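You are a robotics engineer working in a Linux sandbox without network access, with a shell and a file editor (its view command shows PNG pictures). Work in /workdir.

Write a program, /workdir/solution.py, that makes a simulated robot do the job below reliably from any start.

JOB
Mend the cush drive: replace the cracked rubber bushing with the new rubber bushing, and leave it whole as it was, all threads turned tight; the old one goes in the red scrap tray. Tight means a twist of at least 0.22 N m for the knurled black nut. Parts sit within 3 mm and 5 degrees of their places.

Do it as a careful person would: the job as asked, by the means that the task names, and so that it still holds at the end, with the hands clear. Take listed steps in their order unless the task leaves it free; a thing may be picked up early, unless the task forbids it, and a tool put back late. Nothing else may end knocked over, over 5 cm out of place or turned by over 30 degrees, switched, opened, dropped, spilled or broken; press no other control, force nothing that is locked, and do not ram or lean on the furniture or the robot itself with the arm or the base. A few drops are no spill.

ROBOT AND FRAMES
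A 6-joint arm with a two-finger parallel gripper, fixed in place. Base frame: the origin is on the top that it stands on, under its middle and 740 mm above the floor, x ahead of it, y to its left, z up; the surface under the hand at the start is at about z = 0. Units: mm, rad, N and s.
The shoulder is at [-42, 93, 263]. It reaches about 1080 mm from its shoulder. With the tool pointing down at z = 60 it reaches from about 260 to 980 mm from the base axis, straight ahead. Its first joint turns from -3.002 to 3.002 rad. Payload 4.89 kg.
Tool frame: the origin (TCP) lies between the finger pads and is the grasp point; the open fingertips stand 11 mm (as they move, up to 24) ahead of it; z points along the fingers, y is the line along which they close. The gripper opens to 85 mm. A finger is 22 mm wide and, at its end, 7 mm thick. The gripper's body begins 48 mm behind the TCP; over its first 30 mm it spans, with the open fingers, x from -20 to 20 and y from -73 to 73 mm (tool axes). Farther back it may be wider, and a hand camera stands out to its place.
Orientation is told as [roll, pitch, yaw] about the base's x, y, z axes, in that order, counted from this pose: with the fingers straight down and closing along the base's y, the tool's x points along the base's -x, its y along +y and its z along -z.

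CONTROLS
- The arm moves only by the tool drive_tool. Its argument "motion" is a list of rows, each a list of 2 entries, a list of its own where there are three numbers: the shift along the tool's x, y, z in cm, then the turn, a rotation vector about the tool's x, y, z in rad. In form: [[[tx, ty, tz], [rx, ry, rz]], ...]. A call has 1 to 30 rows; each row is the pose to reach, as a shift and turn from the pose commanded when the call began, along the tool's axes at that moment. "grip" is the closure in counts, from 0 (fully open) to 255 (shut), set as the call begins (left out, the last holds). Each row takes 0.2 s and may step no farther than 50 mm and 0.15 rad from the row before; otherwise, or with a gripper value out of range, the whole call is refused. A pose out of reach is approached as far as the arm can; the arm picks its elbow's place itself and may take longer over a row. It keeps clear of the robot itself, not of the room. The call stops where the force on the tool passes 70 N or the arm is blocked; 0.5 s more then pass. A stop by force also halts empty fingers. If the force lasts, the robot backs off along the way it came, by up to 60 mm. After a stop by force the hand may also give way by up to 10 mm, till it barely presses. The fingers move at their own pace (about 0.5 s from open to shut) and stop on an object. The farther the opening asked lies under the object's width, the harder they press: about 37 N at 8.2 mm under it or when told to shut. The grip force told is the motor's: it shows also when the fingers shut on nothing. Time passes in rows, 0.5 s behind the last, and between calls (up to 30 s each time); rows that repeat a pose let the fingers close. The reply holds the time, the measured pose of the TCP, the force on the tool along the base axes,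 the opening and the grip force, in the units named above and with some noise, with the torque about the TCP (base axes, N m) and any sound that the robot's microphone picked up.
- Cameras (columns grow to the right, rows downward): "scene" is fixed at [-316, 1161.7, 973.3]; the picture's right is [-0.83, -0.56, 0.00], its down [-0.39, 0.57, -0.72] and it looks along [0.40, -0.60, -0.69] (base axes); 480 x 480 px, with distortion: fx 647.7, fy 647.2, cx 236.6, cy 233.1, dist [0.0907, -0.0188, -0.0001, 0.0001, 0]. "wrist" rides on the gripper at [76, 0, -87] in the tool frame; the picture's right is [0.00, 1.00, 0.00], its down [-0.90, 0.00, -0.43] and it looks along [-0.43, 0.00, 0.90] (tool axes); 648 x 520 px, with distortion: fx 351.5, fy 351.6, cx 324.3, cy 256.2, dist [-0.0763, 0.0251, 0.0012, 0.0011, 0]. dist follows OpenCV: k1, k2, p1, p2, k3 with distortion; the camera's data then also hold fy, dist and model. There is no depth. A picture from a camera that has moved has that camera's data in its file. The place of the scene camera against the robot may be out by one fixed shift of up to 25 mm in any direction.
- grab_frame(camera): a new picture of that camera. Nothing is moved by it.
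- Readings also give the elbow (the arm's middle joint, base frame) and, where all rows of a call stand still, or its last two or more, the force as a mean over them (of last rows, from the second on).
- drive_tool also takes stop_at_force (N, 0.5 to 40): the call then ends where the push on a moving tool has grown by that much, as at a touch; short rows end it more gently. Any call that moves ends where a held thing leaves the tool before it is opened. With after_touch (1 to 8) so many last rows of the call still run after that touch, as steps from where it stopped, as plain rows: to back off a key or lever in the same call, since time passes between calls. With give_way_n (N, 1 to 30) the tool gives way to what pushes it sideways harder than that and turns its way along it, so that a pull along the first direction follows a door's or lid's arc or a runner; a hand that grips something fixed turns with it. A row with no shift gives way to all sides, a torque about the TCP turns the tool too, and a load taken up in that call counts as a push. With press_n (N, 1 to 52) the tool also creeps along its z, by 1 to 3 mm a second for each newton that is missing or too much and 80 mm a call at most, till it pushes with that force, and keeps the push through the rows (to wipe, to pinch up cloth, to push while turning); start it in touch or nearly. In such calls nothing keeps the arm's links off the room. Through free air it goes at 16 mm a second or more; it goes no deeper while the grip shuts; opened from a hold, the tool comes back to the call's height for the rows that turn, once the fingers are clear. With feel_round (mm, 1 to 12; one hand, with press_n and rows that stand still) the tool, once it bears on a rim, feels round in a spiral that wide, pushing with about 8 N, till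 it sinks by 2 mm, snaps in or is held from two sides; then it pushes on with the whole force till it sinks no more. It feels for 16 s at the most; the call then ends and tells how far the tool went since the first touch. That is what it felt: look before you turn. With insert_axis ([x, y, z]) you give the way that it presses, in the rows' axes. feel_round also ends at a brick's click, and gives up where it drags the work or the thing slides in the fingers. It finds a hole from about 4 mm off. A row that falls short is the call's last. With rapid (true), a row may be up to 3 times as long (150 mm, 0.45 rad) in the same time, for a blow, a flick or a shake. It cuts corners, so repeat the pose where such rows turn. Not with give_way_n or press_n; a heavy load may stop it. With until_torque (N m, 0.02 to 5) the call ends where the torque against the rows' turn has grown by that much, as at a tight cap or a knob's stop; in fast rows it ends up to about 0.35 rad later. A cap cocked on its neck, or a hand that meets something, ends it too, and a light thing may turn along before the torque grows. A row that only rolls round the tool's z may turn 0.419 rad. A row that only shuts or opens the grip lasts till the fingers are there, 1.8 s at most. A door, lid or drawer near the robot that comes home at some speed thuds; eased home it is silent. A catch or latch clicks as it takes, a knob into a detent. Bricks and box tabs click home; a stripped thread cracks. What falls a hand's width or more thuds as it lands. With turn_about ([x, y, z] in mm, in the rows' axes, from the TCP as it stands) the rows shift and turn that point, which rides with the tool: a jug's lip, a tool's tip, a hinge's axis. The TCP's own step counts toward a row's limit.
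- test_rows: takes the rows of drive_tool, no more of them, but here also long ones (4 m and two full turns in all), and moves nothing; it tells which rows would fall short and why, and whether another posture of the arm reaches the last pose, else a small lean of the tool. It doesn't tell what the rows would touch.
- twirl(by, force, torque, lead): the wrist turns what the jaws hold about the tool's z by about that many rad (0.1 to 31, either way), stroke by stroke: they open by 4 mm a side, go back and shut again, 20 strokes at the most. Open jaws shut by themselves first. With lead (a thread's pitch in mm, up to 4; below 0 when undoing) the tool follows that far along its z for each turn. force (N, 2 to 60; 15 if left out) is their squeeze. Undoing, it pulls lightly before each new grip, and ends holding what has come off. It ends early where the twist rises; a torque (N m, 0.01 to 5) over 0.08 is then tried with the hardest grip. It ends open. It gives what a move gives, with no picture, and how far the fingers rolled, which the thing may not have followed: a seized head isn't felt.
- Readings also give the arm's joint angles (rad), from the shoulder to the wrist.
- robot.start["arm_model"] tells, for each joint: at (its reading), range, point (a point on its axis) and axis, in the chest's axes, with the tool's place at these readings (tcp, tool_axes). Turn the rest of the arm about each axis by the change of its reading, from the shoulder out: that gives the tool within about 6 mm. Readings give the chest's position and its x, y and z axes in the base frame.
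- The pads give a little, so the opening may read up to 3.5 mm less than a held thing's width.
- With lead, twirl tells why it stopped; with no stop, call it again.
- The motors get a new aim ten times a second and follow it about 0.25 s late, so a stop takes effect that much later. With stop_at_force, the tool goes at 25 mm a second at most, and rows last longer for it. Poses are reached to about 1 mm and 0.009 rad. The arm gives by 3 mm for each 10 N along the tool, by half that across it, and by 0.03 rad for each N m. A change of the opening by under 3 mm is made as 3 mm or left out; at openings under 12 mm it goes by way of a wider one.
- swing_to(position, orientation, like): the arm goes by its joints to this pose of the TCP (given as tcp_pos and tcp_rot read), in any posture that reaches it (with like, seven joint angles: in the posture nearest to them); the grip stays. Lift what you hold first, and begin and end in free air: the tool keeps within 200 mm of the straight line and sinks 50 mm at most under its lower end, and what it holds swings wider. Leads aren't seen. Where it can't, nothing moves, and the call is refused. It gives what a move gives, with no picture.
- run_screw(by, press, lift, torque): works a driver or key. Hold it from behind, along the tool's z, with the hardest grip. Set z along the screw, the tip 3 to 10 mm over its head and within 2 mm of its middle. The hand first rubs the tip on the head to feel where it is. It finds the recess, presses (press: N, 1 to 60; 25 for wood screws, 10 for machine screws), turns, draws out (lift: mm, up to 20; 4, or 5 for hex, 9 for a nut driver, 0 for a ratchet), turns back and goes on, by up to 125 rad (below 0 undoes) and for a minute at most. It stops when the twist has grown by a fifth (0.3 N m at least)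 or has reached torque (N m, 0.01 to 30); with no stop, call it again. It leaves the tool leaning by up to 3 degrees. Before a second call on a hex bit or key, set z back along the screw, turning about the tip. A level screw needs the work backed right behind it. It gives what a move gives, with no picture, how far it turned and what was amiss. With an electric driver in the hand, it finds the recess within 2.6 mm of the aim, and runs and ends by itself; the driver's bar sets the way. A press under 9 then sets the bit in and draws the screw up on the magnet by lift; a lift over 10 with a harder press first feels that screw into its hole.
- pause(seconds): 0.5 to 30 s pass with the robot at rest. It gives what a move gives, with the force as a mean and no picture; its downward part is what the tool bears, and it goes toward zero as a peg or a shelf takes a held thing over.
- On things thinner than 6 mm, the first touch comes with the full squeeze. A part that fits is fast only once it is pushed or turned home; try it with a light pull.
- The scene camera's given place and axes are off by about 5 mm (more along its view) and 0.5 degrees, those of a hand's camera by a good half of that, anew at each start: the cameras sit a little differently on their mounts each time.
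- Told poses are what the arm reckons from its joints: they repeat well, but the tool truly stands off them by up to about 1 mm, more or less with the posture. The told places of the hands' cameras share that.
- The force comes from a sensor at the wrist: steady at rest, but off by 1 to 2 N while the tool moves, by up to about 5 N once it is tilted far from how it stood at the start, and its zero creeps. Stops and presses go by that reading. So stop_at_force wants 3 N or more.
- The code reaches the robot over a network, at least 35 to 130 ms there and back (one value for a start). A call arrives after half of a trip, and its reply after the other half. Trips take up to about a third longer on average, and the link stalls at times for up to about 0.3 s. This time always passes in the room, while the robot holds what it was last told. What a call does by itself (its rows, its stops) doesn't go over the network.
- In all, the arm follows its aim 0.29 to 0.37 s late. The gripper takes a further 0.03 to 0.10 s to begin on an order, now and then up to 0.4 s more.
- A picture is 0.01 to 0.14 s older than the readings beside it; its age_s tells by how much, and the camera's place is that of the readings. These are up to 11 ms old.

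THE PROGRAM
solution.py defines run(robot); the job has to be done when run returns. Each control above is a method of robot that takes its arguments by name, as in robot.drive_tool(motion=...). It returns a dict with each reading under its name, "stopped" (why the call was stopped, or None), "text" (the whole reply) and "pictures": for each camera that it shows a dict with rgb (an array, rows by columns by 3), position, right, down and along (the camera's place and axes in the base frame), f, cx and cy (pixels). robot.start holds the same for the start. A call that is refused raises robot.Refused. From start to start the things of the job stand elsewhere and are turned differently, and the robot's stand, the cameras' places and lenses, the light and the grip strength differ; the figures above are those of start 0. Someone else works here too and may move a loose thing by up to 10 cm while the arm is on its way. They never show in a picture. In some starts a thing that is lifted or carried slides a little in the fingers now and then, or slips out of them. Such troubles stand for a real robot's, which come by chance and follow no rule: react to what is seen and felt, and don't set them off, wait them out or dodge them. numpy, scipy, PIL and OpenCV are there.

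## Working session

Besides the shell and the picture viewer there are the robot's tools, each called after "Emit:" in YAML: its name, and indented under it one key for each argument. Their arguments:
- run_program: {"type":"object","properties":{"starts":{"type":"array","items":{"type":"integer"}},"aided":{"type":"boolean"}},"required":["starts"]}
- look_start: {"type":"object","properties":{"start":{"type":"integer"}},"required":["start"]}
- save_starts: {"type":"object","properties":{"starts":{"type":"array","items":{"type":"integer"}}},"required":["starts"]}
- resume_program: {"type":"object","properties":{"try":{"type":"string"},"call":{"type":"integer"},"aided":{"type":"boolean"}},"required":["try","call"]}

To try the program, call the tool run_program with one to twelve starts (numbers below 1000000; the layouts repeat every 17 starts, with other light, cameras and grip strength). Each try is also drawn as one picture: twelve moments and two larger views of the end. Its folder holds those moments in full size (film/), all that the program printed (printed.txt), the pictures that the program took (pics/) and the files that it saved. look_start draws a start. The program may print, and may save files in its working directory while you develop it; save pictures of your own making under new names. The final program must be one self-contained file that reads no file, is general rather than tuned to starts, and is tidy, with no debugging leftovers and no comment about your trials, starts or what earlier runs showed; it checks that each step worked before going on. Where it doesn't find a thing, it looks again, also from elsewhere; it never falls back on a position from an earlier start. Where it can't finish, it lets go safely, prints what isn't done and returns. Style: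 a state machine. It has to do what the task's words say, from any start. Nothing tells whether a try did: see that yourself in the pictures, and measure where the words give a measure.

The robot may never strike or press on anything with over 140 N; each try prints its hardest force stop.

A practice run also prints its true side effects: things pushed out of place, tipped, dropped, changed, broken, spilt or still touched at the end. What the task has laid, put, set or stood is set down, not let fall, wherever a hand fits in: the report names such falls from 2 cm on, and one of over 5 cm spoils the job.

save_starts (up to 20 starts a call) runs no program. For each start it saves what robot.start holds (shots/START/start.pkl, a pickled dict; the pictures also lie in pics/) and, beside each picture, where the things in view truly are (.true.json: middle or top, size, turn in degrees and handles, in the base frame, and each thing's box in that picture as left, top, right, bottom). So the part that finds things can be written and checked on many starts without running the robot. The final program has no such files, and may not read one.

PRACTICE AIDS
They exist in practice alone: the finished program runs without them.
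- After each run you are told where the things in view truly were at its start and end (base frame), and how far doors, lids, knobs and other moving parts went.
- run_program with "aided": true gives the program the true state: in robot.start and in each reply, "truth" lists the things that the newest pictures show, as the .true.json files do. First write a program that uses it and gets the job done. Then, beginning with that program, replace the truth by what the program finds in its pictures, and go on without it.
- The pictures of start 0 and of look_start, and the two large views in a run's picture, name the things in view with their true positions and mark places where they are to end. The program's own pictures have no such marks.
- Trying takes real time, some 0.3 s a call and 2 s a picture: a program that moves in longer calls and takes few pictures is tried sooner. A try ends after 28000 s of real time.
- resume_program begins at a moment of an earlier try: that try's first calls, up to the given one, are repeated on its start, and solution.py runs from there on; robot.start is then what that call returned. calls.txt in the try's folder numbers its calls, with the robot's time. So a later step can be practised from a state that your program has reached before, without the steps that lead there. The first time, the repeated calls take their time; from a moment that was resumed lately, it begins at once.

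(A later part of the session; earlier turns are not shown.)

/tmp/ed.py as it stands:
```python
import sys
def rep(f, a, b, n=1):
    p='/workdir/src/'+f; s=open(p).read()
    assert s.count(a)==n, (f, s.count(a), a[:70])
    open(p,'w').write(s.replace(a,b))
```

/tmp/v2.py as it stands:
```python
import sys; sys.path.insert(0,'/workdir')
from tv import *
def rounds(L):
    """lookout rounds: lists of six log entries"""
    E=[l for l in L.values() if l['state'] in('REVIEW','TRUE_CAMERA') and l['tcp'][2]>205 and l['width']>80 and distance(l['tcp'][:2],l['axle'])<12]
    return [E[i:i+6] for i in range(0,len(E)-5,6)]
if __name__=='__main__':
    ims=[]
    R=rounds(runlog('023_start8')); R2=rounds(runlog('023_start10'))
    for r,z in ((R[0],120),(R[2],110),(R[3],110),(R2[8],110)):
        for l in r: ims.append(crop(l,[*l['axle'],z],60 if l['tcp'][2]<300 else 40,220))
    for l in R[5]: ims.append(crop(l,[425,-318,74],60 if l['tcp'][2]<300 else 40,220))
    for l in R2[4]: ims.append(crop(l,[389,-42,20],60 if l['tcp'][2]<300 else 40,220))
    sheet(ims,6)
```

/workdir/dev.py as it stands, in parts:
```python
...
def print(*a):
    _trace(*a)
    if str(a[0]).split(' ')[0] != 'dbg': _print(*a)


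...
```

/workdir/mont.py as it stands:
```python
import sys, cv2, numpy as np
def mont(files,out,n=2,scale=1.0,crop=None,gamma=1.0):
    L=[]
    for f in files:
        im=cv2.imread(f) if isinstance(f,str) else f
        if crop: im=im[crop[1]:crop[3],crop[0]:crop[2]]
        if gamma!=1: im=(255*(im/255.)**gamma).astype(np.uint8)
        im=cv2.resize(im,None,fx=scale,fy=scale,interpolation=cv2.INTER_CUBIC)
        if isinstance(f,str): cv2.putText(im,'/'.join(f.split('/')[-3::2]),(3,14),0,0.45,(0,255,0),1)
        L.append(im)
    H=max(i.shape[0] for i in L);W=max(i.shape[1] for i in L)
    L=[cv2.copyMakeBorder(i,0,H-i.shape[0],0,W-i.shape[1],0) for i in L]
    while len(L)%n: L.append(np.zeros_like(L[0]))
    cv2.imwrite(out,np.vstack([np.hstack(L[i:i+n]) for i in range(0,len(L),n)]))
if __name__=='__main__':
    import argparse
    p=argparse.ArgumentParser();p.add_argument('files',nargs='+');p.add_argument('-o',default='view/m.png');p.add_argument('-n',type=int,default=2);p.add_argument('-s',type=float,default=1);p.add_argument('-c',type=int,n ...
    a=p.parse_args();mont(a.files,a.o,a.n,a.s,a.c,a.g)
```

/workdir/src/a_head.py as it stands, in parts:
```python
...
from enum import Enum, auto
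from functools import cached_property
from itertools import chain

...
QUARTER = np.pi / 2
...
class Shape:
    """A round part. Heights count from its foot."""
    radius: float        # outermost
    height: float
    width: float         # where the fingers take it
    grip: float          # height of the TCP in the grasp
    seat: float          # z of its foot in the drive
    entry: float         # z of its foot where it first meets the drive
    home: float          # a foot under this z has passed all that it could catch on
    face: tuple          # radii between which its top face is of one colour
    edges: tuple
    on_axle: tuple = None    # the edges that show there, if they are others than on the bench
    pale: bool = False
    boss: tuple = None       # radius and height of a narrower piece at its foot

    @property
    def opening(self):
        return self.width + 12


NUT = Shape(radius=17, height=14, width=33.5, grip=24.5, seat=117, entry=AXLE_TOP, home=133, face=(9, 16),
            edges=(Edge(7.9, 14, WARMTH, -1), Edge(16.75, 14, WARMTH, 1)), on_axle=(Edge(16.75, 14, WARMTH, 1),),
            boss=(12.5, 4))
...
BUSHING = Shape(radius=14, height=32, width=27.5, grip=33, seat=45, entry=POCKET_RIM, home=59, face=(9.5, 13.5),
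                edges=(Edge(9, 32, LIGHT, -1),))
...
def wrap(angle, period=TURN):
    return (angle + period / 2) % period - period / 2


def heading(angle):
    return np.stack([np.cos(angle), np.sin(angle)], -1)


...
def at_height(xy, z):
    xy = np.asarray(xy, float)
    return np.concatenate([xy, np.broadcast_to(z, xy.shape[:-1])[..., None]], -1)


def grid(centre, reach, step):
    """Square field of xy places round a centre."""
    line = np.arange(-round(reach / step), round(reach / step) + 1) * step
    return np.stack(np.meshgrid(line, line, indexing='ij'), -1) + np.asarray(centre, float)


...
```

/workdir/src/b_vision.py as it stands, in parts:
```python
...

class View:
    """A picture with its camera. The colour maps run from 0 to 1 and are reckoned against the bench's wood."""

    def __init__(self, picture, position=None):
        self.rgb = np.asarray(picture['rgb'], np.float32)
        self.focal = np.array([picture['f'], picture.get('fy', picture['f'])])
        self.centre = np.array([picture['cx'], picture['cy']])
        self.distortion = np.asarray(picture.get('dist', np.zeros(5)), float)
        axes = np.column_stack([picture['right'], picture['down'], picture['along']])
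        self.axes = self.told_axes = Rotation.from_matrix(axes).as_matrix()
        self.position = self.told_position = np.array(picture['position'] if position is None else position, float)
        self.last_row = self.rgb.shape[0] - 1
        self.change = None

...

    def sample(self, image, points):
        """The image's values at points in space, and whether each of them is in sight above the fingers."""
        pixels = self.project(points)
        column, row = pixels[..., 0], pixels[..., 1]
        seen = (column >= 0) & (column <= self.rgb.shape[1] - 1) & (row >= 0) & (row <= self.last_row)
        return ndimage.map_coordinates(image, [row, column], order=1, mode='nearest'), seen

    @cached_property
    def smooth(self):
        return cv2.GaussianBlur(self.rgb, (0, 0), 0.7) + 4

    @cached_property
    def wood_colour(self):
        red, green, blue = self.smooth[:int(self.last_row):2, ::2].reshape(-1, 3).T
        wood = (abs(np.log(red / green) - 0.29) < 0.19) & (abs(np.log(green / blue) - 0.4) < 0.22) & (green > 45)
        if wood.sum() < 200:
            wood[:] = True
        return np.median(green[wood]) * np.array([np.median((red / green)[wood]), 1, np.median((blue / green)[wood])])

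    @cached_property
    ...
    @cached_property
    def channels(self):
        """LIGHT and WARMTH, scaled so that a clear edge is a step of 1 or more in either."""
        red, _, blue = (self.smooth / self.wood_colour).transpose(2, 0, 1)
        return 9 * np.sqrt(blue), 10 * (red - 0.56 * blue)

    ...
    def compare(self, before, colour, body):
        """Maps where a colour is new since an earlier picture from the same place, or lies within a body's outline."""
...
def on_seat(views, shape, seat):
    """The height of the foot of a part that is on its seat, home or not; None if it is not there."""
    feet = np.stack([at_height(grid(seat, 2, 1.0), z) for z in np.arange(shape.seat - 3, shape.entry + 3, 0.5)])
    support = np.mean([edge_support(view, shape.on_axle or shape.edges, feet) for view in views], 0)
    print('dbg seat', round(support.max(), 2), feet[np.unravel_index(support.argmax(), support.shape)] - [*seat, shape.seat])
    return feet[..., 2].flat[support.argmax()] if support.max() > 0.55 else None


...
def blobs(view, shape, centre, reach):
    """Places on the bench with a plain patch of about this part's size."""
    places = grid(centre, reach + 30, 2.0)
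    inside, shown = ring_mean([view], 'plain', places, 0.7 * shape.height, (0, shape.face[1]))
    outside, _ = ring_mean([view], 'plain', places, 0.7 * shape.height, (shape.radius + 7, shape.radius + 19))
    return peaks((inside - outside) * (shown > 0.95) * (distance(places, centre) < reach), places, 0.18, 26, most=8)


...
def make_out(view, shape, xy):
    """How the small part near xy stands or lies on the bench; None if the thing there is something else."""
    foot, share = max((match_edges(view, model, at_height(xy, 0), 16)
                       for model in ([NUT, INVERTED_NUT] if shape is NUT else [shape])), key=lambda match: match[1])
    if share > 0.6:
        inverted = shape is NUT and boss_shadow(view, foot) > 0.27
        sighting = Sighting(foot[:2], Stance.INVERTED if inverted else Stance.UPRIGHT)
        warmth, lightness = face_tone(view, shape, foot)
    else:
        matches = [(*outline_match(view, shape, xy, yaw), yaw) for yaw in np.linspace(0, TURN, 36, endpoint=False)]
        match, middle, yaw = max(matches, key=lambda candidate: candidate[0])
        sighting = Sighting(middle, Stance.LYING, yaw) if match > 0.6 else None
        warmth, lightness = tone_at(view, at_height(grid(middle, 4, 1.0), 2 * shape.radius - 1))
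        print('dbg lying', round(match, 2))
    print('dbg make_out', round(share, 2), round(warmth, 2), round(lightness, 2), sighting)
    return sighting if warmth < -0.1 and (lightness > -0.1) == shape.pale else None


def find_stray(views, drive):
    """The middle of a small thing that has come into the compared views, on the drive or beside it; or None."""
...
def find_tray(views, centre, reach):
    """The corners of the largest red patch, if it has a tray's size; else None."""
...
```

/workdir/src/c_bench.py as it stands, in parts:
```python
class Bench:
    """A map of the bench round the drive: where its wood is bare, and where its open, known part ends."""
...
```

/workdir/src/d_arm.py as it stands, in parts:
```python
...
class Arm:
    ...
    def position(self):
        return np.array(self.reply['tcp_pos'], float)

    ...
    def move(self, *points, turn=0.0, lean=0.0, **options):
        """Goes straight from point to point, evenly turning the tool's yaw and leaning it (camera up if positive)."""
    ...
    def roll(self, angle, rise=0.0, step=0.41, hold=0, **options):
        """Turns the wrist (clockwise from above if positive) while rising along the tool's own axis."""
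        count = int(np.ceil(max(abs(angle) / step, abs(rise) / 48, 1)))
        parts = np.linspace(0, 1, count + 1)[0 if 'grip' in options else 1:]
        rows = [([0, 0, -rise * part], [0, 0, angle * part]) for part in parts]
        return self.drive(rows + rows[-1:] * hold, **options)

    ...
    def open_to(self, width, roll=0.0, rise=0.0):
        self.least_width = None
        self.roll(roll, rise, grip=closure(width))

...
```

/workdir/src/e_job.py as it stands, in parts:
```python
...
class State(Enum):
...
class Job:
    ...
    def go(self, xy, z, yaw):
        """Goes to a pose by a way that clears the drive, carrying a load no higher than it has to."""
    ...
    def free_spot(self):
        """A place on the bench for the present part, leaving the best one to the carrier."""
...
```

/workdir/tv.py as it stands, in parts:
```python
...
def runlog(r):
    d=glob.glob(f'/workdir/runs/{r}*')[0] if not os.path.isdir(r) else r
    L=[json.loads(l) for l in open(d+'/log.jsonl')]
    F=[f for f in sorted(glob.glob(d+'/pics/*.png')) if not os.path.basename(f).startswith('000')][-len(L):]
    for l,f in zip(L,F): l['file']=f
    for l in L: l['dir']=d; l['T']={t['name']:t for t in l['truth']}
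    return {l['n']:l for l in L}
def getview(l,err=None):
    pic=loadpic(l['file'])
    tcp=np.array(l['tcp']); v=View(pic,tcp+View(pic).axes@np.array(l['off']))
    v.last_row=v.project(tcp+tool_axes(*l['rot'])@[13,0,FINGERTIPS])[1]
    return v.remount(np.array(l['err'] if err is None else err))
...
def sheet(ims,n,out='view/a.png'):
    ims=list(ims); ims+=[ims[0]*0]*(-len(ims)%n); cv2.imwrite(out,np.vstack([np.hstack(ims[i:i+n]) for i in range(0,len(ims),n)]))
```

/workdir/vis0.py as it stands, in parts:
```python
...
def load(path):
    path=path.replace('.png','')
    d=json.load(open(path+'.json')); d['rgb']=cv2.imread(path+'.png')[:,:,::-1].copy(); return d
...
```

Emit:
run_program:
  starts: [18,19,20,21,22,23,24,25]
  aided: true

```text
start 18: the program did not end by itself; ended at 125 s after 71 calls; force stops 0; side effects: none; picture: runs/024_start18/film.png
truly, at the start (base frame, mm): new rubber bushing middle [671.0, -338.0, 16.0], turned 127.0 degrees; black rubber bushing middle [492.0, -315.0, 61.0], turned -45.0 degrees; gold sprocket carrier middle [534.0, -315.0, 78.0], turned -45.0 degrees; axle collar middle [534.0, -315.0, 108.0], turned -45.0 degrees; knurled black nut middle [534.0, -315.0, 124.0], turned -45.0 degrees; cracked rubber bushing middle [534.0, -357.0, 61.0], turned -45.0 degrees; red scrap tray inside top [672.0, -474.0, 4.0], turned -45.0 degrees; blue brake shoes box middle [230.0, -308.0, 16.0], turned -43.0 degrees
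truly, at the end (base frame, mm): new rubber bushing middle [671.0, -338.0, 16.0], turned 127.0 degrees; gold sprocket carrier middle [534.0, -315.0, 78.0], turned -45.0 degrees; axle collar middle [534.0, -315.0, 108.0], turned -45.0 degrees; knurled black nut middle [423.0, -422.0, 7.0], turned 11.0 degrees; cracked rubber bushing middle [534.0, -357.0, 61.0], turned -45.0 degrees; red scrap tray inside top [672.0, -474.0, 4.0], turned -45.0 degrees; blue brake shoes box middle [230.0, -308.0, 16.0], turned -43.0 degrees; small yellow marked gear middle [541.0, -647.0, 9.0], turned -50.0 degrees; red scrap tray middle [672.0, -474.0, 15.0], turned -45.0 degrees; leaflet middle [737.0, -140.0, 133.0], turned -43.0 degrees

start 19: the program ran to its end; ended at 671 s after 348 calls; force stops 0; side effects: none; picture: runs/024_start19/film.png
truly, at the start (base frame, mm): new rubber bushing middle [261.0, -476.0, 16.0], turned -167.0 degrees; black rubber bushing middle [392.0, -414.0, 61.0], turned -45.0 degrees; black rubber bushing middle [350.0, -456.0, 61.0], turned -45.0 degrees; gold sprocket carrier middle [392.0, -456.0, 78.0], turned -45.0 degrees; axle collar middle [392.0, -456.0, 108.0], turned -45.0 degrees; knurled black nut middle [392.0, -456.0, 124.0], turned -45.0 degrees; cracked rubber bushing middle [392.0, -498.0, 61.0], turned -45.0 degrees; red scrap tray inside top [530.0, -615.0, 4.0], turned -45.0 degrees; blue brake shoes box middle [88.0, -449.0, 16.0], turned -43.0 degrees
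truly, at the end (base frame, mm): black rubber bushing middle [392.0, -414.0, 61.0], turned -45.0 degrees; black rubber bushing middle [350.0, -456.0, 61.0], turned -45.0 degrees; gold sprocket carrier middle [393.0, -456.0, 78.0], turned -45.0 degrees; axle collar middle [393.0, -456.0, 108.0], turned -60.0 degrees; knurled black nut middle [392.0, -456.0, 124.0], turned 82.0 degrees; cracked rubber bushing middle [531.0, -616.0, 20.0], turned -45.0 degrees; red scrap tray inside top [530.0, -615.0, 4.0], turned -45.0 degrees; leaflet middle [642.0, -342.0, 133.0], turned -53.0 degrees; red scrap tray middle [530.0, -615.0, 15.0], turned -45.0 degrees; blue brake shoes box middle [88.0, -449.0, 16.0], turned -43.0 degrees
PICK_UP (nut): it has been moved
The cush drive is mended.

start 20: the program ran to its end; ended at 649 s after 341 calls; force stops 0; side effects: none; picture: runs/024_start20/film.png
truly, at the start (base frame, mm): new rubber bushing middle [398.0, -404.0, 16.0], turned 25.0 degrees; black rubber bushing middle [492.0, -315.0, 61.0], turned -45.0 degrees; gold sprocket carrier middle [534.0, -315.0, 78.0], turned -45.0 degrees; axle collar middle [534.0, -315.0, 108.0], turned -45.0 degrees; knurled black nut middle [534.0, -315.0, 124.0], turned -45.0 degrees; cracked rubber bushing middle [534.0, -357.0, 61.0], turned -45.0 degrees; red scrap tray inside top [672.0, -474.0, 4.0], turned -45.0 degrees; blue brake shoes box middle [230.0, -308.0, 16.0], turned -43.0 degrees
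truly, at the end (base frame, mm): new rubber bushing middle [534.0, -357.0, 61.0], turned 78.0 degrees; gold sprocket carrier middle [533.0, -315.0, 78.0], turned -45.0 degrees; axle collar middle [533.0, -315.0, 108.0], turned -61.0 degrees; knurled black nut middle [534.0, -315.0, 124.0], turned 90.0 degrees; cracked rubber bushing middle [672.0, -474.0, 20.0], turned -45.0 degrees; red scrap tray inside top [672.0, -474.0, 4.0], turned -45.0 degrees; red scrap tray middle [672.0, -474.0, 15.0], turned -45.0 degrees; leaflet middle [699.0, -62.0, 133.0], turned -61.0 degrees; blue brake shoes box middle [230.0, -308.0, 16.0], turned -43.0 degrees
PICK_UP (collar): it has been moved
The cush drive is mended.

start 21: the program ran to its end; ended at 717 s after 405 calls; force stops 0; side effects: none; picture: runs/024_start21/film.png
truly, at the start (base frame, mm): new rubber bushing middle [650.0, -351.0, 16.0], turned 18.0 degrees; black rubber bushing middle [492.0, -399.0, 61.0], turned 135.0 degrees; black rubber bushing middle [534.0, -357.0, 61.0], turned 135.0 degrees; gold sprocket carrier middle [492.0, -357.0, 78.0], turned 135.0 degrees; axle collar middle [492.0, -357.0, 108.0], turned 135.0 degrees; knurled black nut middle [492.0, -357.0, 124.0], turned 135.0 degrees; cracked rubber bushing middle [492.0, -315.0, 61.0], turned 135.0 degrees; red scrap tray inside top [354.0, -198.0, 4.0], turned 135.0 degrees; small yellow marked gear middle [484.0, -25.0, 9.0], turned 130.0 degrees
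truly, at the end (base frame, mm): black rubber bushing middle [492.0, -399.0, 61.0], turned 135.0 degrees; black rubber bushing middle [534.0, -357.0, 61.0], turned 135.0 degrees; gold sprocket carrier middle [491.0, -357.0, 78.0], turned 135.0 degrees; axle collar middle [492.0, -357.0, 108.0], turned 157.0 degrees; knurled black nut middle [492.0, -357.0, 124.0], turned -132.0 degrees; cracked rubber bushing middle [353.0, -196.0, 20.0], turned 135.0 degrees; red scrap tray inside top [354.0, -198.0, 4.0], turned 135.0 degrees; leaflet middle [231.0, -452.0, 133.0], turned 118.0 degrees; red scrap tray middle [354.0, -198.0, 15.0], turned 135.0 degrees; blue brake shoes box middle [796.0, -364.0, 16.0], turned 137.0 degrees
PARK (collar): the part slipped out of the fingers
FIT (sprocket carrier): the part slipped out of the fingers
PICK_UP (sprocket carrier): it has been moved
The cush drive is mended.

start 22: the program did not end by itself; ended at 264 s after 125 calls; force stops 0; side effects: none; picture: runs/024_start22/film.png
truly, at the start (base frame, mm): new rubber bushing middle [463.0, -138.0, 16.0], turned -42.0 degrees; black rubber bushing middle [570.0, -174.0, 61.0], turned 0.0 degrees; gold sprocket carrier middle [600.0, -145.0, 78.0], turned 0.0 degrees; axle collar middle [600.0, -145.0, 108.0], turned 0.0 degrees; knurled black nut middle [600.0, -145.0, 124.0], turned 0.0 degrees; red scrap tray inside top [810.0, -160.0, 4.0], turned 0.0 degrees; blue brake shoes box middle [380.0, -355.0, 16.0], turned 2.0 degrees
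truly, at the end (base frame, mm): new rubber bushing middle [463.0, -138.0, 16.0], turned -42.0 degrees; black rubber bushing middle [570.0, -174.0, 61.0], turned 0.0 degrees; gold sprocket carrier middle [600.0, -145.0, 78.0], turned 0.0 degrees; axle collar middle [639.0, -300.0, 9.0], turned 4.0 degrees; knurled black nut middle [448.0, -232.0, 7.0], turned 55.0 degrees; cracked rubber bushing middle [630.0, -174.0, 61.0], turned 0.0 degrees; small yellow marked gear middle [840.0, -375.0, 9.0], turned -5.0 degrees; red scrap tray middle [810.0, -160.0, 15.0], turned 0.0 degrees; blue brake shoes box middle [380.0, -355.0, 16.0], turned 2.0 degrees
FISH_OUT (collar): the fingers missed it

start 23: the program ran to its end; ended at 625 s after 322 calls; force stops 0; side effects: none; picture: runs/024_start23/film.png
truly, at the start (base frame, mm): new rubber bushing middle [311.0, -394.0, 16.0], turned -98.0 degrees; black rubber bushing middle [498.0, -392.0, 61.0], turned 135.0 degrees; gold sprocket carrier middle [456.0, -392.0, 78.0], turned 135.0 degrees; axle collar middle [456.0, -392.0, 108.0], turned 135.0 degrees; knurled black nut middle [456.0, -392.0, 124.0], turned 135.0 degrees; cracked rubber bushing middle [456.0, -350.0, 61.0], turned 135.0 degrees; red scrap tray inside top [318.0, -233.0, 4.0], turned 135.0 degrees; small yellow marked gear middle [449.0, -60.0, 9.0], turned 130.0 degrees; red scrap tray middle [318.0, -233.0, 15.0], turned 135.0 degrees
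truly, at the end (base frame, mm): black rubber bushing middle [498.0, -392.0, 61.0], turned 135.0 degrees; gold sprocket carrier middle [456.0, -393.0, 78.0], turned 135.0 degrees; axle collar middle [456.0, -392.0, 108.0], turned 61.0 degrees; knurled black nut middle [456.0, -392.0, 124.0], turned -147.0 degrees; cracked rubber bushing middle [318.0, -231.0, 20.0], turned 135.0 degrees; red scrap tray inside top [318.0, -233.0, 4.0], turned 135.0 degrees; red scrap tray middle [318.0, -233.0, 15.0], turned 135.0 degrees; leaflet middle [240.0, -617.0, 133.0], turned 133.0 degrees; blue brake shoes box middle [760.0, -399.0, 16.0], turned 137.0 degrees
The cush drive is mended.

start 24: the program ran to its end; ended at 871 s after 578 calls; force stops 0; side effects: none; picture: runs/024_start24/film.png
truly, at the start (base frame, mm): new rubber bushing middle [525.0, -417.0, 16.0], turned -74.0 degrees; black rubber bushing middle [463.0, -357.0, 61.0], turned 135.0 degrees; gold sprocket carrier middle [421.0, -357.0, 78.0], turned 135.0 degrees; axle collar middle [421.0, -357.0, 108.0], turned 135.0 degrees; knurled black nut middle [421.0, -357.0, 124.0], turned 135.0 degrees; cracked rubber bushing middle [421.0, -315.0, 61.0], turned 135.0 degrees; red scrap tray inside top [283.0, -198.0, 4.0], turned 135.0 degrees; small yellow marked gear middle [414.0, -25.0, 9.0], turned 130.0 degrees; red scrap tray middle [283.0, -198.0, 15.0], turned 135.0 degrees
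truly, at the end (base frame, mm): 
PARK (sprocket carrier): the part slipped out of the fingers
FIT (new bushing): the part slipped out of the fingers
PICK_UP (sprocket carrier): it has been moved
PICK_UP (sprocket carrier): it has been moved
PICK_UP (sprocket carrier): it has been moved
PICK_UP (sprocket carrier): it has been moved
PICK_UP (sprocket carrier): it has been moved
PICK_UP (sprocket carrier): it has been moved
PICK_UP (sprocket carrier): it has been moved
PICK_UP (sprocket carrier): it has been moved
PICK_UP (sprocket carrier): it has been moved
PICK_UP (sprocket carrier): it has been moved
PICK_UP (sprocket carrier): it has been moved
PICK_UP (sprocket carrier): it has been moved
Not done: the sprocket carrier was to be home in the drive, and is out of sight.
Not done: the collar was to be home in the drive, and is on the bench.
Not done: the nut was to be home in the drive, and is on the bench.

start 25: the program ran to its end; ended at 679 s after 367 calls; force stops 0; side effects: none; picture: runs/024_start25/film.png
truly, at the start (base frame, mm): new rubber bushing middle [257.0, -360.0, 16.0], turned -82.0 degrees; black rubber bushing middle [379.0, -357.0, 61.0], turned 135.0 degrees; black rubber bushing middle [463.0, -357.0, 61.0], turned 135.0 degrees; gold sprocket carrier middle [421.0, -357.0, 78.0], turned 135.0 degrees; axle collar middle [421.0, -357.0, 108.0], turned 135.0 degrees; knurled black nut middle [421.0, -357.0, 124.0], turned 135.0 degrees; red scrap tray inside top [283.0, -198.0, 4.0], turned 135.0 degrees; leaflet middle [139.0, -546.0, 133.0], turned 148.0 degrees
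truly, at the end (base frame, mm): black rubber bushing middle [463.0, -357.0, 61.0], turned 135.0 degrees; gold sprocket carrier middle [421.0, -357.0, 78.0], turned 135.0 degrees; axle collar middle [421.0, -357.0, 108.0], turned 137.0 degrees; knurled black nut middle [421.0, -357.0, 124.0], turned -73.0 degrees; cracked rubber bushing middle [283.0, -197.0, 20.0], turned 133.0 degrees; red scrap tray inside top [283.0, -198.0, 4.0], turned 135.0 degrees; red scrap tray middle [283.0, -198.0, 15.0], turned 135.0 degrees; leaflet middle [139.0, -546.0, 133.0], turned 148.0 degrees; blue brake shoes box middle [725.0, -364.0, 16.0], turned 137.0 degrees
SCRAP (cracked bushing): the part slipped out of the fingers
PICK_UP (nut): it has been moved
The cush drive is mended.
```

```bash
cd /workdir; for s in 18 22; do ls runs/024_start$s; cat runs/024_start$s/printed.txt; tail -5 runs/024_start$s/trace.txt | cut -c1-200; tail -3 runs/024_start$s/calls.txt | cut -c1-200; done; grep -h "dbg cpu" runs/024*/trace.txt | sort | uniq -c | sort -k4 -n | tail -5; free -m; dmesg 2>/dev/null | tail -5; cat /sys/fs/cgroup/memory.max /sys/fs/cgroup/memory.events /sys/fs/cgroup/memory.peak 2>/dev/null
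```

```text
calls.txt
film
film.png
log.jsonl
moves.jsonl
pics
printed.txt
solution.py
state_17.txt
state_69.txt
trace.txt
-- nut BENCH UPRIGHT [ 422.5 -422.2] foot 0.0 yaw 0 goal BENCH tries 1 (after call 69)
-- collar HOME UPRIGHT [ 533.9 -314.4] foot 99.0 yaw 45 goal BENCH tries 0 (after call 69)
== TAKE_OUT collar (after call 69)
  70 t124.2 2r {'grip': 141} p[423.3,-422.8,98.7] r[0.004,-0.004,0.518] q-1.6 F[-0.45,-0.19,0.1] T-0.01 w38.0  
  71 t125.4 3r  p[423.1,-422.6,184.4] r[0.004,-0.004,0.518] q-1.6 F[-0.4,0.4,-0.3] T-0.03 w38.0  
69 122.6 s grab_frame
70 124.2 s drive_tool
71 125.4 s drive_tool
calls.txt
film
film.png
log.jsonl
moves.jsonl
pics
printed.txt
solution.py
state_100.txt
state_17.txt
state_69.txt
trace.txt
FISH_OUT (collar): the fingers missed it
  122 t228.6 7r  p[598.9,-142.5,339.9] r[0.0,-0.002,1.1] q-1.6 F[-0.5,0.1,0.1] T-0.01 w85.2  
  123 PIC ([639.0, -300.0, 9.0], 4.0, 0)
dbg seat 0.31 [2. 2. 5.]
dbg stray 0.94 [ 639.2 -300.4   18. ]
  124 t233.5 9r  p[639.1,-300.1,102.7] r[0.006,0.006,0.839] q-1.5 F[-0.5,0.1,0.1] T0.0 w85.2  
123 228.9 s grab_frame
124 233.5 s drive_tool
125 263.7 s grab_frame
      1 dbg cpu 19.6
      1 dbg cpu 20.1
      1 dbg cpu 20.6
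      1 dbg cpu 23.7
      1 dbg cpu 32.5
               total        used        free      shared  buff/cache   available
Mem:            3984         321        3650          13         234        3663
Swap:              0           0           0
```

```bash
cd /workdir && grep -v "^  [0-9]* t\|dbg lying" runs/024_start24/trace.txt | awk '/== PARK sprocket/,0' | cut -c1-150 | awk '!/PIC/ || (++n%6==1)' | head -75; grep -h "make_out.*UPRIGHT" -A1 runs/024*/trace.txt runs/023*/trace.txt | grep -B1 "^-- " | grep -v "^--$" | paste - - | awk '{print $(NF-15), $(NF-14), $3,$4,$5}' | sort | awk '{k=$1" "$2; a[k]=a[k]" "$5} END{for(k in a) print k, a[k]}'
```

```text
== PARK sprocket carrier (after call 110)
PARK (sprocket carrier): the part slipped out of the fingers
== RECOVER sprocket carrier (after call 112)
== REVIEW sprocket carrier (after call 115)
  119 PIC
dbg seat 0.09 [ 2. -2. 20.]
-- sprocket carrier LOST UPRIGHT [ 421.  -357.1] foot 57.0 yaw 45 goal BENCH tries 2 (after call 130)
== SEARCH sprocket carrier (after call 130)
  132 PIC
-- sprocket carrier BENCH UPRIGHT [ 660.3 -260. ] foot 0.0 yaw 62 goal BENCH tries 2 (after call 135)
-- cracked bushing HOME UPRIGHT None foot 0.0 yaw 0 goal TRAY tries 0 (after call 135)
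== FIND_CRACKED cracked bushing (after call 135)
dbg warmth [-0.22, -0.6, -0.6, -0.6]
-- cracked bushing HOME UPRIGHT [ 421.1 -314.6] foot 45.0 yaw 0 goal TRAY tries 0 (after call 135)
== TAKE_OUT cracked bushing (after call 135)
dbg cpu 19.4
-- cracked bushing HAND UPRIGHT [ 421.1 -314.6] foot 45.0 yaw 0 goal TRAY tries 0 (after call 143)
== SCRAP cracked bushing (after call 143)
== REVIEW cracked bushing (after call 148)
  163 PIC
dbg seat 0.19 [ 0.  0. 20.]
dbg stray 0.87 [ 283.  -195.1   18. ]
-- cracked bushing TRAY LYING [ 283.  -195.1] foot 4.0 yaw 0 goal TRAY tries 1 (after call 165)
-- new bushing BENCH UPRIGHT [ 525.7 -417.6] foot 0.0 yaw 0 goal HOME tries 0 (after call 165)
dbg make_out 0.94 -0.61 -0.87 Sighting(xy=array([ 525. , -416.8]), stance=<Stance.UPRIGHT: 1>, yaw=0.0)
dbg hover 0.96 [-0.3  0.2]
-- new bushing HAND UPRIGHT [ 525.  -416.8] foot 0.0 yaw 0 goal HOME tries 0 (after call 173)
== FIT new bushing (after call 173)
FIT (new bushing): the part slipped out of the fingers
== RECOVER new bushing (after call 175)
== REVIEW new bushing (after call 178)
  184 PIC
dbg seat 0.19 [ 0.   0.  19.5]
dbg stray 0.45 None
-- new bushing LOST UPRIGHT [ 525.  -416.8] foot 0.0 yaw 0 goal HOME tries 2 (after call 193)
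== SEARCH new bushing (after call 193)
dbg make_out 1.0 -0.58 -0.67 Sighting(xy=array([ 526.2, -415.8]), stance=<Stance.UPRIGHT: 1>, yaw=0.0)
dbg make_out 1.0 -0.57 -0.71 Sighting(xy=array([ 525.5, -415.8]), stance=<Stance.UPRIGHT: 1>, yaw=0.0)
  198 PIC
dbg make_out 0.96 -0.61 -0.86 Sighting(xy=array([ 525.5, -415.3]), stance=<Stance.UPRIGHT: 1>, yaw=0.0)
-- new bushing BENCH UPRIGHT [ 525.5 -415.3] foot 0.0 yaw 0 goal HOME tries 2 (after call 198)
dbg make_out 1.0 -0.61 -0.87 Sighting(xy=array([ 525.6, -415.2]), stance=<Stance.UPRIGHT: 1>, yaw=0.0)
dbg hover 0.96 [-0.3 -0. ]
-- new bushing HAND UPRIGHT [ 525.6 -415.2] foot 0.0 yaw 0 goal HOME tries 2 (after call 205)
== FIT new bushing (after call 205)
== REVIEW new bushing (after call 214)
  224 PIC
dbg seat 0.95 [0. 0. 0.]
-- new bushing HOME UPRIGHT [ 421.1 -314.6] foot 45.0 yaw -242 goal HOME tries 3 (after call 231)
-- sprocket carrier BENCH UPRIGHT [ 660.3 -260. ] foot 0.0 yaw 62 goal HOME tries 2 (after call 231)
  237 PIC
dbg hover 0.07 [ 0.2 -7. ]
== RECOVER sprocket carrier (after call 237)
== REVIEW sprocket carrier (after call 240)
  254 PIC
dbg seat 0.11 [ 0. -1. 22.]
-- sprocket carrier LOST UPRIGHT [ 660.1 -260.5] foot 0.0 yaw 63 goal HOME tries 4 (after call 256)
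== SEARCH sprocket carrier (after call 256)
-- sprocket carrier BENCH UPRIGHT [ 659.9 -260.5] foot 0.0 yaw 63 goal HOME tries 4 (after call 261)
  266 PIC
dbg hover 0.09 [-1.9 -6.1]
== RECOVER sprocket carrier (after call 266)
== REVIEW sprocket carrier (after call 269)
  283 PIC
dbg seat 0.11 [ 0.  -1.  22.5]
-- sprocket carrier LOST UPRIGHT [ 660.1 -260.3] foot 0.0 yaw 63 goal HOME tries 6 (after call 285)
== SEARCH sprocket carrier (after call 285)
-- sprocket carrier BENCH UPRIGHT [ 659.9 -260.6] foot 0.0 yaw 63 goal HOME tries 6 (after call 290)
  295 PIC
dbg hover 0.08 [ 0.  -6.8]
== RECOVER sprocket carrier (after call 295)
== REVIEW sprocket carrier (after call 298)
  312 PIC
dbg seat 0.1 [ 2.  -1.  20.5]
-- sprocket carrier LOST UPRIGHT [ 659.9 -260.6] foot 0.0 yaw 63 goal HOME tries 8 (after call 314)
BENCH UPRIGHT  -1.27 -1.05 -1.24 -0.07 -1.17 0.22 -1.27 0.3 0.52 -0.47 -0.0 -0.86 0.71 0.09 -0.5 0.02 -1.22 -0.71
ASTRAY LYING  -0.33 -0.37
nut BENCH  -0.88
UPRIGHT [  -0.75
```

View /workdir/runs/024_start24/film.png

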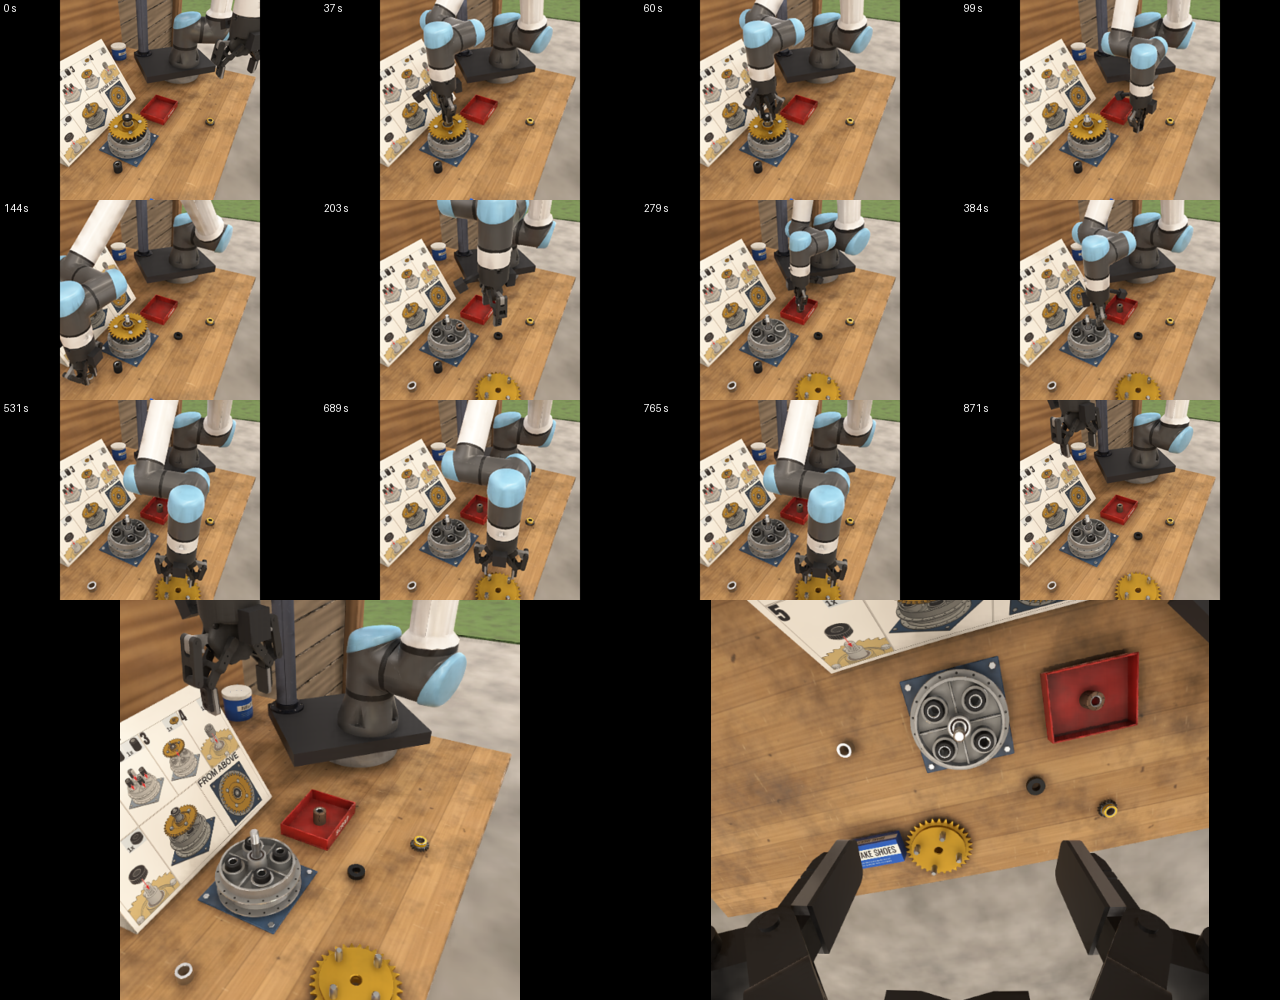

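```bash
cd /workdir && cat > slips.py <<'EOF'
import json,glob,sys,re,numpy as np
N={'nut': 'knurled black nut', 'collar': 'axle collar', 'sprocket carrier': 'gold sprocket carrier','cracked bushing': 'cracked rubber bushing', 'new bushing': 'new rubber bushing','':''}
for d in sorted(sum((glob.glob(f'runs/{p}*') for p in sys.argv[1:]),[])):
    try: T=open(d+'/trace.txt').read(); M={l['n']:l for l in map(json.loads,open(d+'/moves.jsonl'))}; P=[json.loads(l) for l in open(d+'/log.jsonl')]
    except Exception: continue
    ax=[p['axle'] for p in P if p.get('axle')]
    if not ax: continue
    ax=np.array(ax[-1])
    for m in re.finditer(r'^  (\d+) t([\d.]+) .*left the tool.*$|^RIG.*$',T,re.M):
        if not m.group(1): print(d[5:],m.group(0)); continue
        n=int(m.group(1)); l=M[n]; me=N.get(l['part'],''); prev=M.get(n-1) or M.get(n-2)
        after=[t for p in P if p['n']>n for t in p['truth'] if t['name']==me][:1]
        a=after[0] if after else None
        print(d[5:],n,l['state'],l['part'],'from r%.0f z%.0f'%(np.linalg.norm(prev['tcp'][:2]-ax),prev['tcp'][2]),'stop r%.0f z%.0f'%(np.linalg.norm(l['tcp'][:2]-ax),l['tcp'][2]),'->',a and 'r%.0f z%.0f tilt %s, %.0f from the hand'%(np.linalg.norm(a['centre'][:2]-ax),a['centre'][2],a['tilt'],np.linalg.norm(np.array(a['centre'][:2])-l['tcp'][:2])))
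EOF
python3 slips.py 01 02; grep -c "PIC$" runs/024*/trace.txt; grep -n "left the tool" runs/024_start24/trace.txt | cut -c1-400; grep -A8 "== PARK sprocket" runs/024_start24/trace.txt | cut -c1-200
```

```text
018_start1 119 GIVE_UP sprocket carrier from r197 z59 stop r197 z152 -> None
018_start11 44 PARK nut from r0 z165 stop r0 z240 -> r0 z133 tilt 0, 0 from the hand
018_start12 77 PARK sprocket carrier from r1 z217 stop r200 z216 -> r516 z21 tilt 0, 336 from the hand
018_start13 58 PARK collar from r0 z240 stop r181 z240 -> r182 z222 tilt 180, 1 from the hand
018_start13 101 TAKE_OUT cracked bushing from r42 z90 stop r42 z113 -> r43 z61 tilt 0, 1 from the hand
018_start13 113 SCRAP cracked bushing from r166 z45 stop r166 z247 -> r43 z61 tilt 0, 209 from the hand
018_start9 123 FIT sprocket carrier from r196 z57 stop r196 z204 -> r196 z21 tilt 0, 0 from the hand
runs/024_start18/trace.txt:0
runs/024_start19/trace.txt:1
runs/024_start20/trace.txt:0
runs/024_start21/trace.txt:1
runs/024_start22/trace.txt:0
runs/024_start23/trace.txt:2
runs/024_start24/trace.txt:150
runs/024_start25/trace.txt:1
153:  112 t195.9 10r  p[567.2,-253.8,206.0] r[0.0,0.009,0.911] q-1.6 F[0.8,0.3,-0.5] T0.0 w0.0 stopped in row 5: the held thing left the tool; the commanded pose is now the measured one ['heard: thud']
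241:  175 t322.7 6r  p[525.0,-416.3,183.6] r[0.002,0.0,-1.572] q0.6 F[0.4,-0.2,-0.6] T-0.01 w0.0 stopped in row 6: the held thing left the tool; the commanded pose is now the measured one ['heard: thud']
== PARK sprocket carrier (after call 110)
  111 t194.3 2r  p[421.2,-357.1,206.1] r[-0.001,0.002,0.782] q-1.8 F[0.5,0.7,-5.2] T-0.01 w43.9  
  112 t195.9 10r  p[567.2,-253.8,206.0] r[0.0,0.009,0.911] q-1.6 F[0.8,0.3,-0.5] T0.0 w0.0 stopped in row 5: the held thing left the tool; the commanded pose is now the measured one ['heard: thud']
PARK (sprocket carrier): the part slipped out of the fingers
== RECOVER sprocket carrier (after call 112)
  113 t197.3 2r {'grip': 231} p[567.0,-254.0,206.1] r[0.0,0.007,0.911] q-1.6 F[0.51,-0.12,-0.23] T-0.01 w8.1  
  114 t198.6 2r  p[567.0,-254.1,246.2] r[0.0,0.007,0.911] q-1.6 F[0.6,0.3,-0.2] T-0.01 w8.1  
  115 t199.8 2r  p[567.1,-254.3,246.1] r[0.004,-0.002,0.911] q-1.6 F[0.6,0.1,-0.5] T-0.02 w8.1  
== REVIEW sprocket carrier (after call 115)Traceback (most recent call last):
  File "/workdir/slips.py", line 14, in <module>
    print(d[5:],n,l['state'],l['part'],'from r%.0f z%.0f'%(np.linalg.norm(prev['tcp'][:2]-ax),prev['tcp'][2]),'stop r%.0f z%.0f'%(np.linalg.norm(l['tcp'][:2]-ax),l['tcp'][2]),'->',a and 'r%.0f z%.0f tilt %s, %.0f from the hand'%(np.linalg.norm(a['centre'][:2]-ax),a['centre'][2],a['tilt'],np.linalg.norm(np.array(a['centre'][:2])-l['tcp'][:2])))
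                                                                          ~~~~^^^^^^^
TypeError: 'NoneType' object is not subscriptable
```

```bash
cd /workdir && cat > /tmp/v4.py <<'EOF'
import sys; sys.path.insert(0,'/workdir')
from tv import *
L=runlog('024_start24'); ims=[]
for n in (132,135,237,261):
    k=min(L,key=lambda x:abs(x-n)); l=L[k]; print(k,l['state'],l['tcp']); ims.append(cv2.imread(l['file']))
sheet(ims,2)
EOF
python3 /tmp/v4.py; cat shots/0/pics/000_scene.true.json | python3 -c "
import json,sys
for t in json.load(sys.stdin)['things']: print({k:v for k,v in t.items() if k!='box'})" | cut -c1-330
```

```text
132 SEARCH [640.0, -266.5, 339.8]
135 SEARCH [660.2, -260.6, 177.4]
237 PICK_UP [660.1, -260.5, 71.7]
261 SEARCH [660.0, -261.5, 177.3]
{'name': 'new rubber bushing', 'centre': [278.0, 594.0, 16.0], 'size': [28.0, 28.0, 32.0], 'yaw': -83.0, 'tilt': 0, 'foot_top_z': [0.0, 32.0]}
{'name': 'black rubber bushing', 'centre': [125.0, 630.0, 61.0], 'size': [28.0, 28.0, 32.0], 'yaw': -90.0, 'tilt': 0, 'foot_top_z': [45.0, 77.0]}
{'name': 'gold sprocket carrier', 'centre': [155.0, 600.0, 78.0], 'size': [138.0, 138.0, 42.0], 'yaw': -90.0, 'tilt': 0, 'foot_top_z': [57.0, 99.0]}
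{'name': 'axle collar', 'centre': [155.0, 600.0, 108.0], 'size': [26.0, 26.0, 18.0], 'yaw': -90.0, 'tilt': 0, 'foot_top_z': [99.0, 117.0]}
{'name': 'knurled black nut', 'centre': [155.0, 600.0, 124.0], 'size': [34.0, 34.0, 14.0], 'yaw': -90.0, 'tilt': 0, 'foot_top_z': [117.0, 131.0]}
{'name': 'red scrap tray inside', 'top': [140.0, 390.0, 4.0], 'size': [124.0, 94.0], 'yaw': -90.0}
{'name': 'leaflet', 'centre': [474.0, 552.0, 133.0], 'size': [420.0, 193.0, 265.0], 'yaw': -81.0, 'tilt': 0, 'foot_top_z': [0.0, 265.0]}
{'name': 'red scrap tray', 'centre': [140.0, 390.0, 15.0], 'size': [140.0, 110.0, 30.0], 'yaw': -90.0, 'tilt': 0, 'foot_top_z': [0.0, 30.0]}
```

View /workdir/view/a.png

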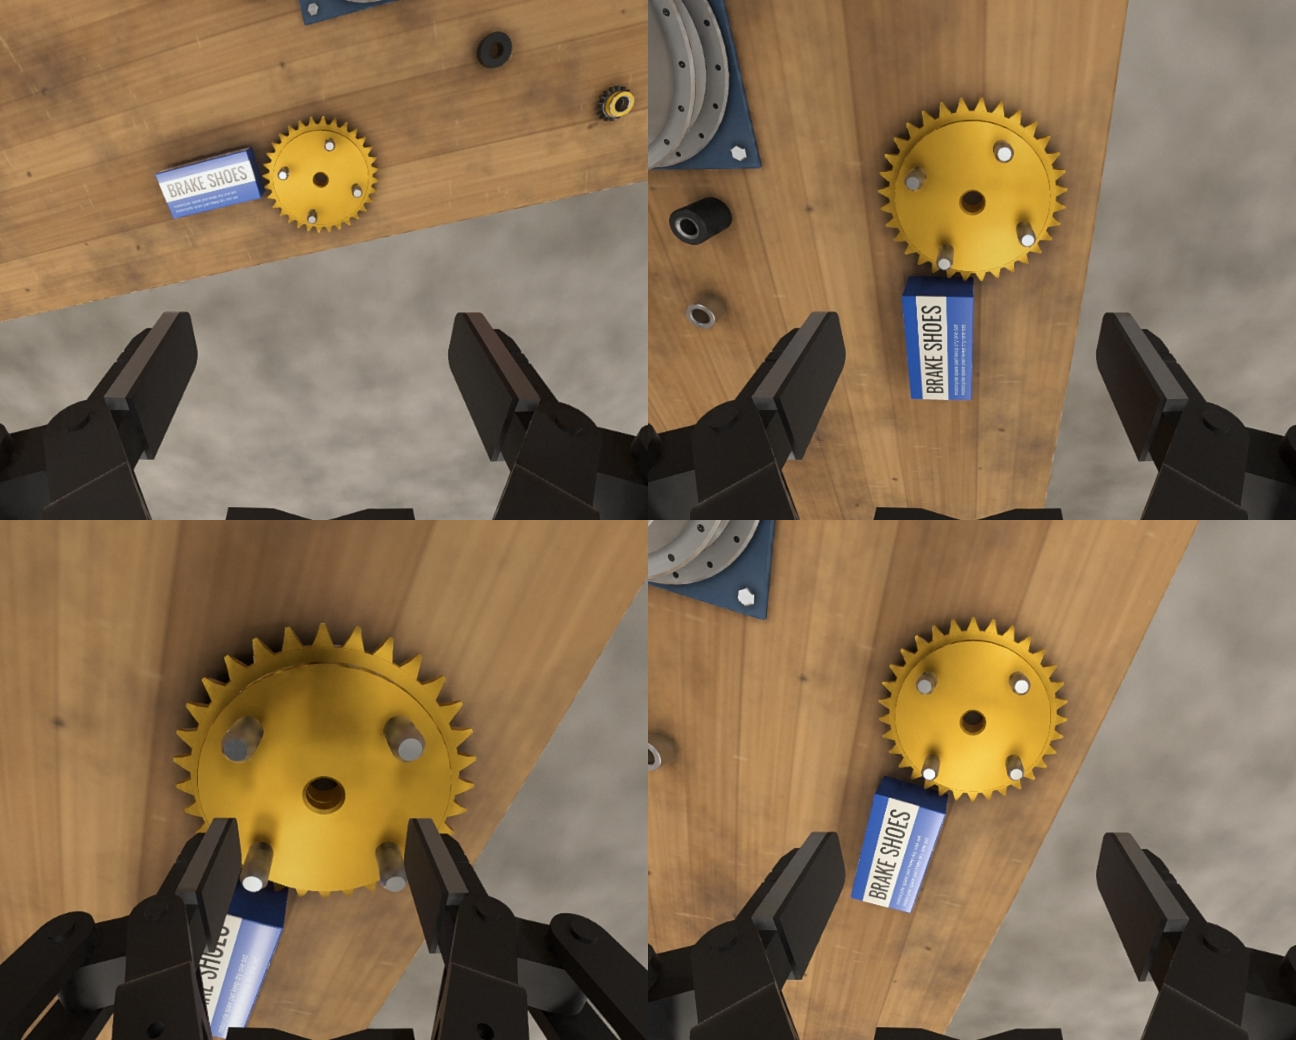

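```bash
cd /workdir && cat > /tmp/mem.py <<'EOF'
import sys; sys.path.insert(0,'/workdir'); sys.path.insert(0,'/tmp')
import resource,time
from tv import *
from v2 import rounds
L=runlog('024_start20'); R=rounds(L); err=R[1][0]['err']; ax=np.array(R[1][0]['axle'])
print('base',resource.getrusage(0).ru_maxrss//1024)
before=None
for rd in R[:3]:
    t=time.process_time()
    V=[getview(l,err) for l in rd]; b=Bench(ax,V); find_tray(V,ax,450); on_seat(V,NUT,ax)
    if before:
        for v,o in zip(V,before): v.compare(o,'plain',np.array([[*ax,100]]))
        find_stray(V,ax)
    else: [blobs(v,BUSHING,ax,400) for v in V]
    before=V; print(resource.getrusage(0).ru_maxrss//1024,round(time.process_time()-t,1))
blobs(V[3],BUSHING,ax,600); print(resource.getrusage(0).ru_maxrss//1024)
EOF
python3 /tmp/mem.py | grep -v dbg
cat > /tmp/e3.py <<'EOF'
import sys; sys.path.insert(0,'/tmp')
from ed import rep
rep('a_head.py','from functools import cached_property\n','from functools import cached_property, lru_cache\n')
rep('b_vision.py','''class View:
''','''def recent_property(method):
    """A property whose value is kept for the last few objects only, as it takes much memory."""
    return property(lru_cache(maxsize=6)(method))


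class View:
''')
rep('b_vision.py',"self.rgb = np.asarray(picture['rgb'], np.float32)","self.rgb = np.asarray(picture['rgb'])")
rep('b_vision.py','''    @cached_property
    def smooth(self):
        return cv2.GaussianBlur(self.rgb, (0, 0), 0.7) + 4
''','''    @property
    def smooth(self):
        return cv2.GaussianBlur(self.rgb.astype(np.float32), (0, 0), 0.7) + 4
''')
rep('b_vision.py','''        return np.median(green[wood]) * np.array([np.median((red / green)[wood]), 1, np.median((blue / green)[wood])])
''','''        return np.median(green[wood]) * np.float32([np.median((red / green)[wood]), 1, np.median((blue / green)[wood])])
''')
for n in ('tone','channels','gold','plain'): rep('b_vision.py',f'    @cached_property\n    def {n}(',f'    @recent_property\n    def {n}(')
for n in ('red','wood','brown'): rep('b_vision.py',f'    @cached_property\n    def {n}(',f'    @property\n    def {n}(')
rep('b_vision.py',"    return sighting if warmth < -0.1 and (lightness > -0.1) == shape.pale else None","    return sighting if warmth < -0.1 and (lightness > -0.7 if shape.pale else lightness < -0.25) else None")
rep('b_vision.py',"    places = grid(centre, reach + 30, 2.0)\n","    places = grid(centre, reach + 30, 2.0 if reach < 200 else 3.0)\n")
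EOF
python3 /tmp/e3.py; python3 /tmp/mem.py | grep -v dbg; grep -h "dbg make_out" -A1 runs/024*/trace.txt | grep -B1 "^-- .*\(BENCH\|ASTRAY\)" | grep -v "^--$" | paste - - | sed 's/Sighting.*--//' | awk '{a[$6]=a[$6]" "$5"/"$3} END{for(k in a) print k, a[k]}'
```

```text
base 91
343 1.9
546 3.1
572 2.2
572
base 91
182 1.4
203 2.8
211 2.5
215
new  -0.86/0.96
nut  -1.22/0.99 -1.27/0.88 -1.17/0.86 -1.27/0.76 -1.05/0.79 -0.75/0.97 -0.5/0.99 -0.47/0.94
collar  -0.0/0.95 0.02/0.99 -0.07/0.85 -0.33/0.94 -0.37/1.0 0.22/0.88 0.52/0.92 0.71/0.96
```

```bash
cd /workdir && python3 - <<'EOF'
import sys; sys.path.insert(0,'/tmp')
from ed import rep
rep('b_vision.py',"else lightness < -0.25) else None","else lightness < -0.1) else None")
EOF
grep "^-- sprocket carrier HOME" runs/024_start20/trace.txt | head -1; ls runs/024_start20/state_*; cat > /tmp/p3.py <<'EOF'

_QUEUE = '/workdir/queue.txt'
def _next():
    lines = open(_QUEUE).read().strip().split('\n'); open(_QUEUE, 'w').write('\n'.join(lines[1:])); return [float(x) for x in lines[0].split()]

def _park(self):
    r, foot, *rest = _next(); arm = self.arm
    spot = self.free_spot(); d = spot - self.axle
    a = np.arctan2(d[1], d[0]); a += wrap(self.drive_yaw - a, QUARTER) + (rest[0] if rest else 0)
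    xy = self.axle + r * heading(a)
    arm.move(at_height(xy, arm.position[2])); arm.move(at_height(xy, foot + self.hang))
    arm.open_to(70); arm.roll(0, hold=5); arm.go(xy, 300, a, 300)
    T = self.robot.grab_frame(camera='wrist')['truth']
    for t in T:
        if 'carrier' in t['name']:
            c = np.array(t['centre'][:2]) - self.axle
            print('RESULT', r, foot, 'along', round(c @ heading(a)), 'across', round(c @ heading(a + QUARTER)), 'z', t['centre'][2], 'tilt', t['tilt'])
    return State.DONE
Job.park = _park
EOF
printf "20 118\n40 118\n60 118\n80 108\n90 85\n105 75\n120 72\n135 60\n" > queue.txt; chmod 666 queue.txt
```

```text
-- sprocket carrier HOME UPRIGHT [ 532.4 -314.3] foot 57.0 yaw 45 goal BENCH tries 0 (after call 101)
runs/024_start20/state_101.txt
runs/024_start20/state_130.txt
runs/024_start20/state_134.txt
runs/024_start20/state_163.txt
runs/024_start20/state_18.txt
runs/024_start20/state_196.txt
runs/024_start20/state_227.txt
runs/024_start20/state_253.txt
runs/024_start20/state_283.txt
runs/024_start20/state_341.txt
runs/024_start20/state_70.txt
```

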